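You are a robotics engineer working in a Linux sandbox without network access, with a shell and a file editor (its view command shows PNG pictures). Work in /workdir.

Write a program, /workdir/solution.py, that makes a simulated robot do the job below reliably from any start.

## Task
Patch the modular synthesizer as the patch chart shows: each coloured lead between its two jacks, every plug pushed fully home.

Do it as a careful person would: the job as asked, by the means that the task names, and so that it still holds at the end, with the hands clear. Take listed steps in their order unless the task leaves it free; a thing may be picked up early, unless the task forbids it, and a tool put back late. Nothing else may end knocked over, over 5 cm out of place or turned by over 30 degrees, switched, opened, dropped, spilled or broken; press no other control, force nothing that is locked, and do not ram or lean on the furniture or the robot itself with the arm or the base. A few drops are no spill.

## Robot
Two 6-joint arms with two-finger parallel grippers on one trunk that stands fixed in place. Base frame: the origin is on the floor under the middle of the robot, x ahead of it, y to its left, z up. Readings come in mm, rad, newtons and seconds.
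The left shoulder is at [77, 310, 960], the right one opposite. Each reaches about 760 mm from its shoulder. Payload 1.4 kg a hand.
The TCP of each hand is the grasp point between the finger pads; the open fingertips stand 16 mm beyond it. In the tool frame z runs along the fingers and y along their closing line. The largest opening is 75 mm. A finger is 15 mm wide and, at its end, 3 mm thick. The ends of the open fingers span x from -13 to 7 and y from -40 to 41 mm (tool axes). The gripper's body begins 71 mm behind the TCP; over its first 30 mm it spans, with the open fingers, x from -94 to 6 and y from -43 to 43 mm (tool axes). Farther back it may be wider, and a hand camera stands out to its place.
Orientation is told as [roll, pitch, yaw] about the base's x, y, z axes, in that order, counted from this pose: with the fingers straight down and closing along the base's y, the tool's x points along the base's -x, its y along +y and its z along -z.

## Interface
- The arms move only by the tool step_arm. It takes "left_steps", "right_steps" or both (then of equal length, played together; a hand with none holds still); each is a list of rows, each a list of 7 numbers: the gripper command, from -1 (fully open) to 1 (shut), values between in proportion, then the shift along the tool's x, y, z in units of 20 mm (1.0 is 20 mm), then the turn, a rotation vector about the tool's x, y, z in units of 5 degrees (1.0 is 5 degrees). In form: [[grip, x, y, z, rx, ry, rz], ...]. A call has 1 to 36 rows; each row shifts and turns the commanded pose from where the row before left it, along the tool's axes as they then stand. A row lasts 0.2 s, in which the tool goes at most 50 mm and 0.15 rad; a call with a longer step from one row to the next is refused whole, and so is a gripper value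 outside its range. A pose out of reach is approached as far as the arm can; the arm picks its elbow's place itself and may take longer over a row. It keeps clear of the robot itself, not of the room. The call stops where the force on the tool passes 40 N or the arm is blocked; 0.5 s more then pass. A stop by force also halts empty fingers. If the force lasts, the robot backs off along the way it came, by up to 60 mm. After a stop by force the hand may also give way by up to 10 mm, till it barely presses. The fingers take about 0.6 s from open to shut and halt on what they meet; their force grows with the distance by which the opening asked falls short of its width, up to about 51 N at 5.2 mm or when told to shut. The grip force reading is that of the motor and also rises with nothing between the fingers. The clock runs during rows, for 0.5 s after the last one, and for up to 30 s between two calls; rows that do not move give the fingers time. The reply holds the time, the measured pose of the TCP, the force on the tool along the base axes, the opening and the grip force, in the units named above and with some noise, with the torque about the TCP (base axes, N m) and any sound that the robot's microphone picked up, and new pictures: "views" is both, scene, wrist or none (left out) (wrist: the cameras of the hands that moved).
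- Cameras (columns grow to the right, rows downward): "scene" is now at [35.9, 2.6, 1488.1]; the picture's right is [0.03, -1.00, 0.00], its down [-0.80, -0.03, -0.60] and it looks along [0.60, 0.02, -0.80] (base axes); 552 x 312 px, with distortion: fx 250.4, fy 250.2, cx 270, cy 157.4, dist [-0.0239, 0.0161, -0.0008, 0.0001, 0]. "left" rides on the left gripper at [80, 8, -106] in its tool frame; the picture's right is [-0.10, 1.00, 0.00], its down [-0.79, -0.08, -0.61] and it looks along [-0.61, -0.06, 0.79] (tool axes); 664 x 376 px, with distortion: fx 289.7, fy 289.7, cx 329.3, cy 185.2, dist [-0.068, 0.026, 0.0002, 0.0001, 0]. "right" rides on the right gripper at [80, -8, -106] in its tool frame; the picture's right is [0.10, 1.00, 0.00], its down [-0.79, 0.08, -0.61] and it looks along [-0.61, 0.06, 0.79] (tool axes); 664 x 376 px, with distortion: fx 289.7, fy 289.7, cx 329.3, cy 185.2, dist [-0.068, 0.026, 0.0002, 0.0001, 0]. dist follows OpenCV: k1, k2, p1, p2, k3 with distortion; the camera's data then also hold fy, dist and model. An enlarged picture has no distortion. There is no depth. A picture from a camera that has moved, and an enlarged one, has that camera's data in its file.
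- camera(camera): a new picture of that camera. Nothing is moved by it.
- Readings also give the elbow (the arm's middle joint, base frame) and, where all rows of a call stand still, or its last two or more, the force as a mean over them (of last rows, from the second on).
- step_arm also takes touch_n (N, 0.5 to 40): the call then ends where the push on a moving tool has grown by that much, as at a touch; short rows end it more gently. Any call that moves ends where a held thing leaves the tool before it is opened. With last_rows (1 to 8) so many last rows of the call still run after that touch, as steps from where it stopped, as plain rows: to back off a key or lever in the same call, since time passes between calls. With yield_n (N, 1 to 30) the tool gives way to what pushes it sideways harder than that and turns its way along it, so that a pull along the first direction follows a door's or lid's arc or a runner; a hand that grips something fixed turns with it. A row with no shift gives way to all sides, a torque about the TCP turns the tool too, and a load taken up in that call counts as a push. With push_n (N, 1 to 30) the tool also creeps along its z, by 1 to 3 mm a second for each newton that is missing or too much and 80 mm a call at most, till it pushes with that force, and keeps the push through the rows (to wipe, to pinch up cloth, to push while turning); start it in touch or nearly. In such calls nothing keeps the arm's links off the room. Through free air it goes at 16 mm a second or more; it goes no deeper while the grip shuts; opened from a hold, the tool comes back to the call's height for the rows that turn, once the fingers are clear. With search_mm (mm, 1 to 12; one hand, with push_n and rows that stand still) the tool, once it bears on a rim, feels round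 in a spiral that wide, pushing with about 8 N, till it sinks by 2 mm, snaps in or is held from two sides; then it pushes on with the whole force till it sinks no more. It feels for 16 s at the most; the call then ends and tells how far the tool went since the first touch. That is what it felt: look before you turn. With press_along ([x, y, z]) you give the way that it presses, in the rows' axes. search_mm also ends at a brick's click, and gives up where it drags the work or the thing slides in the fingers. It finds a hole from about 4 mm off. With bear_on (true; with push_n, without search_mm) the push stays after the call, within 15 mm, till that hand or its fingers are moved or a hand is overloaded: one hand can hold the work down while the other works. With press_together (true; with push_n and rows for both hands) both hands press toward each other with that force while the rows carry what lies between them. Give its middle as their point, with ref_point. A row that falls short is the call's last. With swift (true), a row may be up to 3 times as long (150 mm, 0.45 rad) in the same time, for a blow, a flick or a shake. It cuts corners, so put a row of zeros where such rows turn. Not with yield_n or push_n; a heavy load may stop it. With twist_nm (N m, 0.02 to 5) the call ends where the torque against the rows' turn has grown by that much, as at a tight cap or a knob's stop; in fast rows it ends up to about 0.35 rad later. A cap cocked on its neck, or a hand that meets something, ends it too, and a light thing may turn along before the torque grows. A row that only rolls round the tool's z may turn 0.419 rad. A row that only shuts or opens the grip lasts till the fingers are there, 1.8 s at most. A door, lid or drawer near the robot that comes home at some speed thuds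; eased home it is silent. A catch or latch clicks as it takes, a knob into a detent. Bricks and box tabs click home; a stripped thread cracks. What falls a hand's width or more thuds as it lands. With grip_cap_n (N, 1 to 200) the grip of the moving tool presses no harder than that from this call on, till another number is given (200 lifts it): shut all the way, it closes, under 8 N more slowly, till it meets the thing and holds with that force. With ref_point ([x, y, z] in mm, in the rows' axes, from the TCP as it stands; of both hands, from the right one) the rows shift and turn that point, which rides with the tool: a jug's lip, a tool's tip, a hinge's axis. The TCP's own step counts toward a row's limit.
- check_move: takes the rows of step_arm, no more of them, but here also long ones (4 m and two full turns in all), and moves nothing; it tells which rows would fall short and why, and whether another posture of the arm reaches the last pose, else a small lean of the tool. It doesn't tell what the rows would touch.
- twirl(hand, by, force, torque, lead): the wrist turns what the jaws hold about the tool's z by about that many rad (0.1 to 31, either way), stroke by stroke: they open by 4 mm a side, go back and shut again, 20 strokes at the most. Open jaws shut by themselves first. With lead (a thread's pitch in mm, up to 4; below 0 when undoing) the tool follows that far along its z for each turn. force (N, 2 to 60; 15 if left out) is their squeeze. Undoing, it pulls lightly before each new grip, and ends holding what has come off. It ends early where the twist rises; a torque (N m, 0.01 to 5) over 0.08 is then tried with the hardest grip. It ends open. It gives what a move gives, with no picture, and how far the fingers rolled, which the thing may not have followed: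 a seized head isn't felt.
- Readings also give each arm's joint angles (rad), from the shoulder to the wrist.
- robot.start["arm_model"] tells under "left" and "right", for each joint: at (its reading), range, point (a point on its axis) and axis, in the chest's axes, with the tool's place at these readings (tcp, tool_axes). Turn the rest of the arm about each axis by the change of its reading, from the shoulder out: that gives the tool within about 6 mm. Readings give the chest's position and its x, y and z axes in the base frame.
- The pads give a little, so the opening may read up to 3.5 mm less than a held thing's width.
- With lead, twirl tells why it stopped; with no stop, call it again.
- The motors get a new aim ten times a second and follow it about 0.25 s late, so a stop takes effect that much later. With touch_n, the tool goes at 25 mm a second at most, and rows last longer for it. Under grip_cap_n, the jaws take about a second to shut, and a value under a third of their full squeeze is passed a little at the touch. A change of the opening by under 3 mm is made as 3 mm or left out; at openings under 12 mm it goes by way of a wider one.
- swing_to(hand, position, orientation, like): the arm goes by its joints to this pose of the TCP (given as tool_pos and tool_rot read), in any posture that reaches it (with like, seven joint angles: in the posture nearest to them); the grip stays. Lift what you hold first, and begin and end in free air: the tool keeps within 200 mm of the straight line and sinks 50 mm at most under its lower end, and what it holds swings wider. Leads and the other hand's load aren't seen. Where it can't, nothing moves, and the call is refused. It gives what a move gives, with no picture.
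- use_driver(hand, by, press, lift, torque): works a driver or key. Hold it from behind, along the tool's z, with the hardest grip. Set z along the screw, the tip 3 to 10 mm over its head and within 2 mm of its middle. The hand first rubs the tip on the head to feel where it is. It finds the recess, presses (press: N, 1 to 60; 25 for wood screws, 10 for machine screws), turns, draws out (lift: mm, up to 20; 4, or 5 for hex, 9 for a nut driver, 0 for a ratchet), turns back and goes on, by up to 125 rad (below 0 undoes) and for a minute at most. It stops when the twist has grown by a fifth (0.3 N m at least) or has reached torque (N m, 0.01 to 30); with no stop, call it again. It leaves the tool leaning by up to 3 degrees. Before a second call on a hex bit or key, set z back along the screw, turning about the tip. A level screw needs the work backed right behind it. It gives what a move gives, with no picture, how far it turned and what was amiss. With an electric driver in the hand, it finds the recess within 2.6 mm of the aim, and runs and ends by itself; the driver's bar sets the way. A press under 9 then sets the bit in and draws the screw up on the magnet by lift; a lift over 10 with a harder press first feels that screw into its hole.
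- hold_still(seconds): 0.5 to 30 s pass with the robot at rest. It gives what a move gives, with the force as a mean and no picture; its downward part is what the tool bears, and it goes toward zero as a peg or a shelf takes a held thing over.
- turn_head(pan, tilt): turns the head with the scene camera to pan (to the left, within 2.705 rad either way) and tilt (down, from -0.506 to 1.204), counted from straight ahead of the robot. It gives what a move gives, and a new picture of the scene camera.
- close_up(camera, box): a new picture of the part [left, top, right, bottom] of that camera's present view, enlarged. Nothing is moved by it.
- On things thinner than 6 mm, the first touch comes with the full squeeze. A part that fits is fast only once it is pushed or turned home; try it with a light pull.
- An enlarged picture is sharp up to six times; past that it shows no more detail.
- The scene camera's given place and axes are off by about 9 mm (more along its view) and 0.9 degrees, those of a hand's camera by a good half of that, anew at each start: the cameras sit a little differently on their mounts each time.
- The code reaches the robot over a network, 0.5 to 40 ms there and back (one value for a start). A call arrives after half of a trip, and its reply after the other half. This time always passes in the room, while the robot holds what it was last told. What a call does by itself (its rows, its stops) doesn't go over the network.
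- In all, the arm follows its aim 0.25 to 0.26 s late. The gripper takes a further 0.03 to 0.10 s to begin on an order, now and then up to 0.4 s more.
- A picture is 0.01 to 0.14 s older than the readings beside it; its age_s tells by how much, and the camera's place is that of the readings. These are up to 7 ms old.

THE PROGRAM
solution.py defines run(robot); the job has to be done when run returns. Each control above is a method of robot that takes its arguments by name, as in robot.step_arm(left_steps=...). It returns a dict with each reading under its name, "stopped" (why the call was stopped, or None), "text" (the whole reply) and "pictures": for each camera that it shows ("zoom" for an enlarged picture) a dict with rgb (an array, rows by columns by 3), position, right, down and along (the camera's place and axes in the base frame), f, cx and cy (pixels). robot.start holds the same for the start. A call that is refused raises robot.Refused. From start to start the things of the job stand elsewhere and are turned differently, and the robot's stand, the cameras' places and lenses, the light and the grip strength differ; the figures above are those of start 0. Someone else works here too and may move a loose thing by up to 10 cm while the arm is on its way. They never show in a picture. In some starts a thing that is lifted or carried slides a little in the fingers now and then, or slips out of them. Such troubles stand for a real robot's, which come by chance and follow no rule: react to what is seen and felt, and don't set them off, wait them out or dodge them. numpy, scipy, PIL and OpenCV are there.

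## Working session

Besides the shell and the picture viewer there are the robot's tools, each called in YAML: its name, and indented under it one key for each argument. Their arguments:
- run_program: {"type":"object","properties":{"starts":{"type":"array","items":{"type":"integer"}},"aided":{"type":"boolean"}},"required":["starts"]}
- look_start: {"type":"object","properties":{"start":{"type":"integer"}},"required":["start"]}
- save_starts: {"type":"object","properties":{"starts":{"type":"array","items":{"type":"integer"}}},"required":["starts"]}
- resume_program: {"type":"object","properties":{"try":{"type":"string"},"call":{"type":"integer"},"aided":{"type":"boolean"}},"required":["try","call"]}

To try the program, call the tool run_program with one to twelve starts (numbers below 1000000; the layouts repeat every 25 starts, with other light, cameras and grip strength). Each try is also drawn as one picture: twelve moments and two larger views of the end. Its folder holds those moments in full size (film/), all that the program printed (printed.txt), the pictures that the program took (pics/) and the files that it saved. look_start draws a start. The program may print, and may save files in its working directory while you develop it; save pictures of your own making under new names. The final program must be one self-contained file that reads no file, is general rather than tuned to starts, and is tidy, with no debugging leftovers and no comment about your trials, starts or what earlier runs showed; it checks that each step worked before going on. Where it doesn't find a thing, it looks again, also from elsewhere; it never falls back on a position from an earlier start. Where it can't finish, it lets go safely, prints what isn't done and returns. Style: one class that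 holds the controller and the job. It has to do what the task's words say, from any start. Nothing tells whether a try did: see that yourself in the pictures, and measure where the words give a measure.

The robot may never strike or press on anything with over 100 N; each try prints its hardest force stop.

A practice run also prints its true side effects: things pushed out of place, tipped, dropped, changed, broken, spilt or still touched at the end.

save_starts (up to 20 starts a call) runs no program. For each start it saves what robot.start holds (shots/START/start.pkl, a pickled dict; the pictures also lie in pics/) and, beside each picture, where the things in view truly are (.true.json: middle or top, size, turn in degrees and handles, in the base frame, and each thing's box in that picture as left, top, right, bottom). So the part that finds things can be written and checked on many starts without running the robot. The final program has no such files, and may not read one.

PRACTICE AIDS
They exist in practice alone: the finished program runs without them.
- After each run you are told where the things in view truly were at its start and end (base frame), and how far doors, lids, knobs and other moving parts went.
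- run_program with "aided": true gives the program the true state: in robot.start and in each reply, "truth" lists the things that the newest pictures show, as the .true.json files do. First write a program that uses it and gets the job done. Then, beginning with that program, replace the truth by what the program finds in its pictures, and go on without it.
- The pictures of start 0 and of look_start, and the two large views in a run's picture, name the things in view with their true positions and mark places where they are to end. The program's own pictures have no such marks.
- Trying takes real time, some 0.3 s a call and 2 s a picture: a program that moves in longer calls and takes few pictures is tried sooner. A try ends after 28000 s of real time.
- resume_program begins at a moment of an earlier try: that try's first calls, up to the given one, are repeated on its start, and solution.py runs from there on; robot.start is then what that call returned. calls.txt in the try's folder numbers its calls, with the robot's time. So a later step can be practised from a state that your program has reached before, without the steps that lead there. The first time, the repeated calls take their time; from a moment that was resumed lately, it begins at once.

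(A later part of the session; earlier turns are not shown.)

run_program:
  starts: [3,6,8,21]
  aided: true

```text
start 3: the program ran to its end; ended at 140 s after 205 calls; force stops 0; side effects: patch green b is still touched; picture: runs/021_start3/film.png
truly, at the start (base frame, mm): red patch lead middle [625.0, 25.0, 752.0]; patch plug middle [710.0, 47.0, 755.0], turned -90.0 degrees; patch plug middle [710.0, 3.0, 755.0], turned -90.0 degrees; yellow patch lead middle [625.0, 115.0, 752.0]; patch plug middle [710.0, 137.0, 755.0], turned -90.0 degrees; patch plug middle [710.0, 93.0, 755.0], turned -90.0 degrees; green patch lead middle [625.0, -155.0, 752.0]; patch plug middle [710.0, -133.0, 755.0], turned -90.0 degrees; patch plug middle [710.0, -177.0, 755.0], turned -90.0 degrees; blue patch lead middle [625.0, -65.0, 752.0]; patch plug middle [710.0, -43.0, 755.0], turned -90.0 degrees; patch plug middle [710.0, -87.0, 755.0], turned -90.0 degrees; modular synthesizer middle [492.0, -20.0, 791.0], turned -90.0 degrees; synthesizer work board middle [535.0, -20.0, 744.0], turned -90.0 degrees
truly, at the end (base frame, mm): red patch lead middle [625.0, 25.0, 752.0]; patch plug middle [710.0, 47.0, 755.0], turned -90.0 degrees; patch plug middle [710.0, 3.0, 755.0], turned -90.0 degrees; yellow patch lead middle [625.0, 115.0, 752.0]; patch plug middle [710.0, 137.0, 755.0], turned -90.0 degrees; patch plug middle [711.0, 93.0, 755.0], turned -90.0 degrees; green patch lead middle [327.0, -157.0, 763.0]; patch plug middle [388.0, -249.0, 748.0], turned 49.0 degrees; patch plug middle [416.0, -108.0, 781.0], turned 90.0 degrees; blue patch lead middle [625.0, -65.0, 752.0]; patch plug middle [711.0, -43.0, 755.0], turned -90.0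 degrees; patch plug middle [711.0, -87.0, 755.0], turned -90.0 degrees; modular synthesizer middle [493.0, -20.0, 791.0], turned -90.0 degrees; synthesizer work board middle [535.0, -20.0, 744.0], turned -90.0 degrees
 right [ 0.6 -1.3  0.4] [ 0.1 -0.  -0.1] pin [ -6.8 -83.   31.3] [-32.3 -83.1  31.5] hd0 pitch0.3 TRUE [-34. -84.  32.] hd1 tilt90 err [ 1.7  0.9 -0.5]
[188 t129]    ease r tip[-34.1 -85.6  28. ] lag[-2.7  0.5 -0.1] w11.0 miss[0.8 0.8 1.1]
[189 t129]   synth by right [ 0.7 -1.7 -0.3] [ 0.1  0.2 -0.1] pin [ -4.5 -83.   31.1] [-30.  -83.   31.1] hd0 pitch0.1 TRUE [-31. -84.  31.] hd1 tilt91 err [1.  1.  0.1]
  ## touch reading pin [  0.8 -82.5  31.3] [-2.4, -1.0, 0.2] [191 t130]   synth by right [ 0.4 -1.5 -0.2] [ 0.1  0.1 -0. ] pin [  1.1 -82.8  31.2] [-24.4 -82.7  31.2] hd-0 pitch-0.1 TRUE [-26. -83.  31.] hd0 tilt91 err [1.6 0.3 0.2]
  ## F4 reading pin [  4.8 -83.1  30.9] [-6.2, -2.6, -3.4] [193 t131]   synth by right [ 2.3 -2.6  0.7] [-0.  -0.1 -0.3] pin [  3.6 -82.3  29.7] [-21.9 -82.2  29.7] hd-0 pitch0.0 TRUE [-23. -83.  30.] hd0 tilt91 err [ 1.1  0.8 -0.3]
  ## F9 reading pin [  7.8 -83.8  31.9] [-6.9, -0.6, -2.3] [195 t132]   synth by right [ 4.1 -3.3  1.7] [-0.  -0.3 -0.4] pin [  5.  -82.3  29.7] [-20.5 -82.2  29.5] hd-0 pitch-0.4 TRUE [-22. -83.  30.] hd0 tilt91 err [ 1.5  0.8 -0.5]
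    > 196 stopped in row 2 (right hand): the arm was blocked; the commanded pose is now the measured one
    STOPPED 196 stopped in row 2 (right hand): the arm was blocked; the commanded pose is now the measured one
  ## F11 reading pin [  8.9 -82.5  29.9] [-0.7, 0.4, -0.1] [197 t134]   synth by right [ 1.  -1.9  0. ] [ 0.1  0.1 -0.2] pin [  8.7 -82.3  29.6] [-16.7 -82.1  29.2] hd-1 pitch-0.9 TRUE [-18. -83.  29.] hd0 tilt92 err [1.3 0.9 0.2]
  ## F0 reading pin [  8.1 -81.5  30.5] [-1.7, -0.7, -2.6] [199 t135]   synth by right [-0.2 -1.   0.4] [-0.   0.3  0.1] pin [  8.8 -82.3  29.7] [-16.7 -82.2  29.1] hd-0 pitch-1.2 TRUE [-18. -83.  29.] hd0 tilt92 err [1.3 0.8 0.1]
  ## back reading pin [  7.6 -80.1  30.9] [5.6, 2.3, -5.0] [201 t136]   synth by right [-0.8  0.5  0.8] [0.  0.1 0.2] pin [  8.7 -82.3  29.7] [-16.8 -82.1  28.9] hd-1 pitch-2.0 TRUE [-18. -83.  29.] hd0 tilt93 err [ 1.2  0.9 -0.1]
  ## pull4 reading pin [  7.4 -80.2  31. ] [4.4, 1.8, -5.0] [203 t138]   synth by right [-1.   0.4  0.8] [0.1 0.2 0.2] pin [  8.7 -82.3  29.8] [-16.8 -82.1  28.8] hd-1 pitch-2.3 TRUE [-18. -83.  29.] hd0 tilt93 err [ 1.2  0.9 -0.2]
  ## pull7 reading pin [ -8.5 -87.4  28. ] [-0.6, -0.8, -1.0] [205 t140]   synth by right [ 0.7 -1.7  0.7] [ 0.1  0.1 -0.1] pin [ -8.5 -87.4  27.1] [-34.  -87.4  27.5] hd0 pitch0.8 TRUE [-35. -88.  28.] hd0 tilt90 err [ 1.   0.6 -0.5]
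stopped early

start 6: the program ran to its end; ended at 149 s after 234 calls; force stops 0; side effects: patch yellow a is still touched; picture: runs/021_start6/film.png
truly, at the start (base frame, mm): red patch lead middle [625.0, 125.0, 752.0]; patch plug middle [710.0, 147.0, 755.0], turned -90.0 degrees; patch plug middle [710.0, 103.0, 755.0], turned -90.0 degrees; yellow patch lead middle [625.0, 215.0, 752.0]; patch plug middle [710.0, 237.0, 755.0], turned -90.0 degrees; patch plug middle [710.0, 193.0, 755.0], turned -90.0 degrees; green patch lead middle [625.0, -55.0, 752.0]; patch plug middle [710.0, -33.0, 755.0], turned -90.0 degrees; patch plug middle [710.0, -77.0, 755.0], turned -90.0 degrees; blue patch lead middle [625.0, 35.0, 752.0]; patch plug middle [710.0, 57.0, 755.0], turned -90.0 degrees; patch plug middle [710.0, 13.0, 755.0], turned -90.0 degrees; modular synthesizer middle [492.0, 80.0, 791.0], turned -90.0 degrees; synthesizer work board middle [535.0, 80.0, 744.0], turned -90.0 degrees
truly, at the end (base frame, mm): red patch lead middle [625.0, 125.0, 752.0]; patch plug middle [710.0, 147.0, 755.0], turned -90.0 degrees; patch plug middle [710.0, 103.0, 755.0], turned -90.0 degrees; yellow patch lead middle [332.0, 216.0, 763.0]; patch plug middle [418.0, 162.0, 781.0], turned 88.0 degrees; patch plug middle [397.0, 309.0, 748.0], turned 130.0 degrees; green patch lead middle [625.0, -55.0, 752.0]; patch plug middle [711.0, -33.0, 755.0], turned -90.0 degrees; patch plug middle [711.0, -77.0, 755.0], turned -90.0 degrees; blue patch lead middle [625.0, 35.0, 752.0]; patch plug middle [710.0, 57.0, 755.0], turned -90.0 degrees; patch plug middle [711.0, 13.0, 755.0], turned -90.0 degrees; modular synthesizer middle [493.0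, 80.0, 791.0], turned -90.0 degrees; synthesizer work board middle [535.0, 80.0, 744.0], turned -90.0 degrees
.2 2.7 0.7] w10.9 miss[0.6 0.1 1. ]
[216 t138]   synth by left [-0.2  0.4 -0.7] [ 0.   0.  -0.3] pin [-4.  82.3 30.3] [-29.5  82.3  30.6] hd0 pitch0.6 TRUE [-29.  82.  30.] hd-1 tilt91 err [-0.5  0.3  0.6]
[217 t139]    ease l tip[-35.2  82.7  29.6] lag[ 0.1  2.8 -0.5] w10.9 miss[ 0.6  0.3 -0.1]
[218 t139]   synth by left [ 0.1  0.2 -0. ] [ 0.   0.  -0.3] pin [-4.4 82.4 30.8] [-29.9  82.4  31.2] hd-0 pitch0.9 TRUE [-29.  83.  30.] hd-1 tilt91 err [-0.9 -0.6  1.2]
  ## touch reading pin [-0.5 81.5 29.5] [-6.0, 4.0, 1.0] [220 t140]   synth by left [ 0.4  0.5 -1.1] [-0.   0.2 -0.2] pin [-0.7 81.1 30.6] [-26.2  81.2  31. ] hd-0 pitch0.9 TRUE [-26.  81.  30.] hd-2 tilt91 err [-0.2  0.2  1. ]
  ## F4 reading pin [ 2.8 84.9 30.8] [-1.2, -2.1, -1.7] [222 t141]   synth by left [2.5 1.9 0.1] [ 0.1 -0.3  0. ] pin [ 1.1 83.2 30.5] [-24.4  83.2  30.9] hd-0 pitch0.9 TRUE [-24.  83.  30.] hd-1 tilt91 err [-0.4  0.2  0.9]
  ## F9 reading pin [ 7.3 85.9 31.8] [-6.4, 1.1, -3.3] [224 t142]   synth by left [3.7 2.7 1.4] [ 0.2 -0.5  0.2] pin [ 4.7 83.3 30.1] [-20.8  83.3  30.3] hd0 pitch0.4 TRUE [-20.  84.  29.] hd-1 tilt91 err [-0.8 -0.7  1.3]
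    > 225 stopped in row 2 (left hand): the arm was blocked; the commanded pose is now the measured one
    STOPPED 225 stopped in row 2 (left hand): the arm was blocked; the commanded pose is now the measured one
  ## F11 reading pin [ 6.8 84.2 29.6] [0.4, -1.2, -2.8] [226 t143]   synth by left [ 0.5  1.2 -0.6] [ 0.1 -0.  -0. ] pin [ 6.8 83.2 30. ] [-18.7  83.2  30. ] hd0 pitch0.0 TRUE [-18.  83.  29.] hd-1 tilt92 err [-0.7  0.2  1. ]
  ## F0 reading pin [ 6.2 82.8 29.8] [1.9, -0.5, -3.4] [228 t145]   synth by left [-0.3 -0.4 -0.2] [ 0.   0.1 -0.2] pin [ 6.7 83.3 30. ] [-18.8  83.3  30.3] hd0 pitch0.8 TRUE [-18.  83.  30.] hd-1 tilt91 err [-0.8  0.3  0.3]
  ## back reading pin [ 5.8 81.3 30.7] [5.5, -2.1, -3.9] [230 t146]   synth by left [-1.  -1.9  0.6] [-0.   0.  -0.5] pin [ 6.6 83.3 30.1] [-18.9  83.1  30. ] hd0 pitch-0.3 TRUE [-19.  83.  29.] hd-1 tilt92 err [0.1 0.1 1. ]
  ## pull4 reading pin [ 4.1 81.  30. ] [4.9, 1.5, -1.0] [232 t147]   synth by left [-1.2 -2.2 -0.1] [-0.  -0.1 -0.4] pin [ 5.2 83.3 30.1] [-20.3  83.1  30. ] hd0 pitch-0.2 TRUE [-20.  83.  29.] hd-1 tilt92 err [-0.3  0.1  1. ]
  ## pull7 reading pin [-8.2 82.1 28.1] [2.8, -2.0, -1.3] [234 t149]   synth by left [0.4 0.5 0. ] [ 0.  -0.  -0.2] pin [-8.3 81.8 28.1] [-33.8  82.   29. ] hd-0 pitch2.0 TRUE [-33.  82.  28.] hd-2 tilt90 err [-0.8 -0.   1. ]
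stopped early

start 8: the program ran to its end; ended at 141 s after 209 calls; force stops 0; side effects: patch yellow a is still touched; picture: runs/021_start8/film.png
truly, at the start (base frame, mm): red patch lead middle [625.0, 25.0, 752.0]; patch plug middle [710.0, 47.0, 755.0], turned -90.0 degrees; patch plug middle [710.0, 3.0, 755.0], turned -90.0 degrees; yellow patch lead middle [625.0, 115.0, 752.0]; patch plug middle [710.0, 137.0, 755.0], turned -90.0 degrees; patch plug middle [710.0, 93.0, 755.0], turned -90.0 degrees; green patch lead middle [625.0, -155.0, 752.0]; patch plug middle [710.0, -133.0, 755.0], turned -90.0 degrees; patch plug middle [710.0, -177.0, 755.0], turned -90.0 degrees; blue patch lead middle [625.0, -65.0, 752.0]; patch plug middle [710.0, -43.0, 755.0], turned -90.0 degrees; patch plug middle [710.0, -87.0, 755.0], turned -90.0 degrees; modular synthesizer middle [492.0, -20.0, 791.0], turned -90.0 degrees; synthesizer work board middle [535.0, -20.0, 744.0], turned -90.0 degrees
truly, at the end (base frame, mm): red patch lead middle [625.0, 25.0, 752.0]; patch plug middle [711.0, 47.0, 755.0], turned -90.0 degrees; patch plug middle [711.0, 3.0, 755.0], turned -90.0 degrees; yellow patch lead middle [328.0, 114.0, 760.0]; patch plug middle [417.0, 64.0, 775.0], turned 89.0 degrees; patch plug middle [388.0, 209.0, 748.0], turned 132.0 degrees; green patch lead middle [625.0, -155.0, 752.0]; patch plug middle [710.0, -133.0, 755.0], turned -90.0 degrees; patch plug middle [710.0, -177.0, 755.0], turned -90.0 degrees; blue patch lead middle [625.0, -65.0, 752.0]; patch plug middle [710.0, -43.0, 755.0], turned -90.0 degrees; patch plug middle [710.0, -87.0, 755.0], turned -90.0 degrees; modular synthesizer middle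 [492.0, -20.0, 791.0], turned -90.0 degrees; synthesizer work board middle [535.0, -20.0, 744.0], turned -90.0 degrees
 rot [-0.1 -3.8  0.3]
[189 t128]   synth by left [-1.8 -1.6 -0.3] [-0.  -0.1 -0.2] pin [-9.  85.7 24.4] [-34.4  85.7  25.5] hd0 pitch2.4 TRUE [-33.  85.  24.] hd0 tilt89 err [-1.4  0.7  1.5]
[190 t129]    ease l tip[-37.6  81.   28.8] lag[-4.4  1.1 -3.8] w11.0 miss[-1.1  0.  -0.1]
[191 t129]   synth by left [-1.8 -1.5  0. ] [-0.  -0.2 -0.1] pin [-5.5 82.5 31.3] [-31.   82.6  31.3] hd-0 pitch0.1 TRUE [-30.  82.  30.] hd0 tilt92 err [-1.   0.6  1.3]
  ## touch reading pin [ 0.7 83.3 30.5] [-5.9, 6.3, 0.6] [193 t130]   synth by left [-0.4 -0.3 -1.4] [ 0.3 -0.1  0. ] pin [-0.6 82.2 31.6] [-26.1  82.4  31.4] hd-0 pitch-0.2 TRUE [-25.  82.  30.] hd0 tilt92 err [-1.1  0.4  1.4]
  ## F4 reading pin [ 5.3 85.5 30.1] [-1.9, -0.6, -0.2] [195 t131]   synth by left [ 1.3  1.1 -0.3] [ 0.1 -0.2  0.3] pin [ 2.8 82.9 30.3] [-22.7  83.   30.1] hd-0 pitch-0.5 TRUE [-22.  83.  29.] hd0 tilt92 err [-0.7 -0.   1.1]
  ## F9 reading pin [10.6 85.8 30.9] [-9.9, 2.0, -1.5] [197 t132]   synth by left [2.9 1.3 0.6] [ 0.  -0.4  0.5] pin [ 6.8 82.9 30.3] [-18.7  82.8  29.8] hd0 pitch-1.1 TRUE [-18.  83.  29.] hd0 tilt93 err [-0.7 -0.2  0.8]
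  ## F11 reading pin [11.6 85.9 31.3] [-10.3, 0.9, -2.2] [199 t133]   synth by left [3.9 1.4 0.9] [ 0.  -0.5  0.6] pin [ 7.1 82.9 30.3] [-18.4  82.8  29.8] hd0 pitch-1.2 TRUE [-18.  83.  29.] hd0 tilt93 err [-0.4 -0.2  0.8]
  ## F0 reading pin [ 7.  83.3 29.6] [-2.9, 2.8, -1.8] [201 t134]   synth by left [-2.  -1.  -0.8] [ 0.1 -0.1 -0.1] pin [ 7.1 82.9 30.3] [-18.4  82.8  30. ] hd0 pitch-0.5 TRUE [-18.  83.  29.] hd0 tilt92 err [-0.4 -0.2  1. ]
  ## back reading pin [ 6.8 83.1 30.1] [4.4, -1.6, -1.0] [203 t135]   synth by left [-2.3 -1.3 -0.4] [ 0.1  0.  -0.1] pin [ 7.1 82.9 30.3] [-18.4  82.7  29.7] hd0 pitch-1.4 TRUE [-18.  82.  29.] hd0 tilt93 err [-0.4  0.7  0.7]
  ## pull4 reading pin [ 6.4 82.9 30.2] [1.8, 1.0, -2.0] [205 t137]   synth by left [-2.7 -1.4 -0.3] [ 0.1 -0.1 -0.2] pin [ 7.  82.9 30.4] [-18.5  82.6  29.6] hd1 pitch-1.8 TRUE [-18.  82.  29.] hd0 tilt94 err [-0.5  0.6  0.6]
  ## pull7 reading pin [ 6.1 82.7 30.1] [2.8, 1.4, -2.4] [207 t139]   synth by left [-2.9 -1.7 -0.3] [ 0.  -0.  -0.2] pin [ 6.9 82.9 30.4] [-18.6  82.5  29.6] hd1 pitch-1.9 TRUE [-18.  82.  29.] hd1 tilt94 err [-0.6  0.5  0.6]
  ## pull10 reading pin [-7.8 86.4 23.1] [4.1, -3.2, -2.5] [209 t141]   synth by left [0.1 0.9 0.3] [ 0.  -0.2  0.2] pin [-9.4 84.  22.7] [-34.9  84.3  23. ] hd-1 pitch0.7 TRUE [-34.  84.  22.] hd-1 tilt91 err [-0.9  0.3  1. ]
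stopped early

start 21: the program ran to its end; ended at 141 s after 211 calls; force stops 0; side effects: patch green b is still touched; picture: runs/021_start21/film.png
truly, at the start (base frame, mm): red patch lead middle [625.0, -75.0, 752.0]; patch plug middle [710.0, -53.0, 755.0], turned -90.0 degrees; patch plug middle [710.0, -97.0, 755.0], turned -90.0 degrees; yellow patch lead middle [625.0, 15.0, 752.0]; patch plug middle [710.0, 37.0, 755.0], turned -90.0 degrees; patch plug middle [710.0, -7.0, 755.0], turned -90.0 degrees; green patch lead middle [625.0, -255.0, 752.0]; patch plug middle [710.0, -233.0, 755.0], turned -90.0 degrees; patch plug middle [710.0, -277.0, 755.0], turned -90.0 degrees; blue patch lead middle [625.0, -165.0, 752.0]; patch plug middle [710.0, -143.0, 755.0], turned -90.0 degrees; patch plug middle [710.0, -187.0, 755.0], turned -90.0 degrees; modular synthesizer middle [492.0, -120.0, 791.0], turned -90.0 degrees; synthesizer work board middle [535.0, -120.0, 744.0], turned -90.0 degrees
truly, at the end (base frame, mm): red patch lead middle [625.0, -75.0, 752.0]; patch plug middle [710.0, -53.0, 755.0], turned -90.0 degrees; patch plug middle [710.0, -97.0, 755.0], turned -90.0 degrees; yellow patch lead middle [625.0, 15.0, 752.0]; patch plug middle [710.0, 37.0, 755.0], turned -90.0 degrees; patch plug middle [710.0, -7.0, 755.0], turned -90.0 degrees; green patch lead middle [325.0, -255.0, 762.0]; patch plug middle [386.0, -349.0, 748.0], turned 47.0 degrees; patch plug middle [412.0, -206.0, 780.0], turned 90.0 degrees; blue patch lead middle [625.0, -165.0, 752.0]; patch plug middle [710.0, -143.0, 755.0], turned -90.0 degrees; patch plug middle [711.0, -187.0, 755.0], turned -90.0 degrees; modular synthesizer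 middle [491.0, -120.0, 791.0], turned -90.0 degrees; synthesizer work board middle [535.0, -120.0, 744.0], turned -90.0 degrees
7.8 -82.8  31.8] [-33.3 -82.8  31.9] hd0 pitch0.2 TRUE [-33. -83.  31.] hd-1 tilt92 err [-0.3  0.2  0.9]
[192 t130]    ease r tip[-37.2 -82.7  26.2] lag[ 0.6 -0.6  1.8] w10.9 miss[2.  1.4 2.1]
[193 t130]   synth by right [-2.1 -1.1 -0.2] [ 0.2  0.2 -0.4] pin [ -5.8 -82.2  29.4] [-31.3 -82.3  29.5] hd0 pitch0.2 TRUE [-31. -82.  29.] hd-1 tilt92 err [-0.3 -0.3  0.5]
[194 t131]    ease r tip[-34.  -83.1  27.2] lag[2.2 0.3 0.9] w10.9 miss[-1. -0.  1.]
[195 t131]   synth by right [-1.9 -0.9 -0.7] [ 0.2  0.3 -0.4] pin [ -2.6 -82.8  30.9] [-28.1 -82.8  31. ] hd0 pitch0.2 TRUE [-28. -83.  30.] hd-1 tilt92 err [-0.1  0.2  1. ]
  ## touch reading pin [  0.2 -83.   31.4] [-2.7, -0.2, 0.3] [197 t132]   synth by right [-2.  -1.2 -0.3] [ 0.2  0.1 -0.4] pin [  0.3 -82.7  31. ] [-25.2 -82.7  31.2] hd0 pitch0.4 TRUE [-25. -83.  30.] hd-1 tilt92 err [-0.2  0.3  1.2]
  ## F4 reading pin [  1.8 -82.5  31.5] [-8.1, -2.9, -0.3] [199 t133]   synth by right [-0.4 -1.   0. ] [ 0.1 -0.2 -0.5] pin [  0.7 -82.5  30.7] [-24.8 -82.6  30.8] hd0 pitch0.4 TRUE [-25. -83.  30.] hd0 tilt91 err [0.2 0.4 0.8]
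  ## F9 reading pin [  3.6 -83.1  32.5] [-8.6, -0.6, -2.3] [201 t134]   synth by right [ 1.6 -1.6  1. ] [ 0.1 -0.5 -0.6] pin [  0.7 -82.5  30.6] [-24.8 -82.7  30.8] hd0 pitch0.4 TRUE [-25. -83.  30.] hd0 tilt91 err [0.2 0.3 0.8]
  ## F11 reading pin [ 10.6 -83.2  32. ] [-10.2, -0.9, -3.8] [203 t135]   synth by right [ 2.4 -1.9  1.2] [ 0.2 -0.6 -0.6] pin [  6.9 -82.2  29.9] [-18.6 -82.3  29.6] hd0 pitch-0.8 TRUE [-19. -82.  29.] hd0 tilt93 err [ 0.4 -0.3  0.6]
  ## F0 reading pin [  7.  -82.   30.7] [5.6, 1.4, -3.0] [205 t137]   synth by right [-2.  -0.7  0.2] [ 0.3  0.1 -0.2] pin [  6.9 -82.2  29.9] [-18.6 -82.3  29.6] hd0 pitch-0.7 TRUE [-19. -82.  29.] hd0 tilt93 err [ 0.4 -0.3  0.6]
  ## back reading pin [  6.4 -80.6  30.6] [7.3, 1.6, -5.9] [207 t138]   synth by right [-2.9  0.7 -0.2] [0.2 0.  0.1] pin [  6.8 -82.2  30.1] [-18.7 -82.2  29.3] hd0 pitch-1.8 TRUE [-19. -82.  28.] hd0 tilt94 err [ 0.3 -0.2  1.3]
  ## pull4 reading pin [  6.2 -80.8  30.7] [6.5, 1.7, -7.4] [209 t139]   synth by right [-2.9  0.5 -0.2] [ 0.2 -0.1  0. ] pin [  6.7 -82.2  30.1] [-18.8 -82.2  29.3] hd-0 pitch-1.8 TRUE [-18. -82.  28.] hd-1 tilt94 err [-0.8 -0.2  1.3]
  ## pull7 reading pin [-11.4 -85.3  27.2] [-0.6, -0.8, -0.5] [211 t141]   synth by right [-2.6  0.1 -0.4] [ 0.1  0.2 -0.3] pin [-10.9 -86.3  26.8] [-36.4 -86.4  27.5] hd0 pitch1.5 TRUE [-37. -86.  27.] hd0 tilt91 err [ 0.6 -0.4  0.5]
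stopped early
```

```bash
cd /workdir; ls; wc -l part1.py part2.py
```

```text
an.py
arms.py
core.py
dev.py
e1.py
e2.py
lib.py
mk.py
mock.py
mont.py
old
part1.py
part2.py
pics
reach.py
runs
sh.py
shots
solution.py
start0
v2.py
  479 part1.py
  725 part2.py
 1204 total
```

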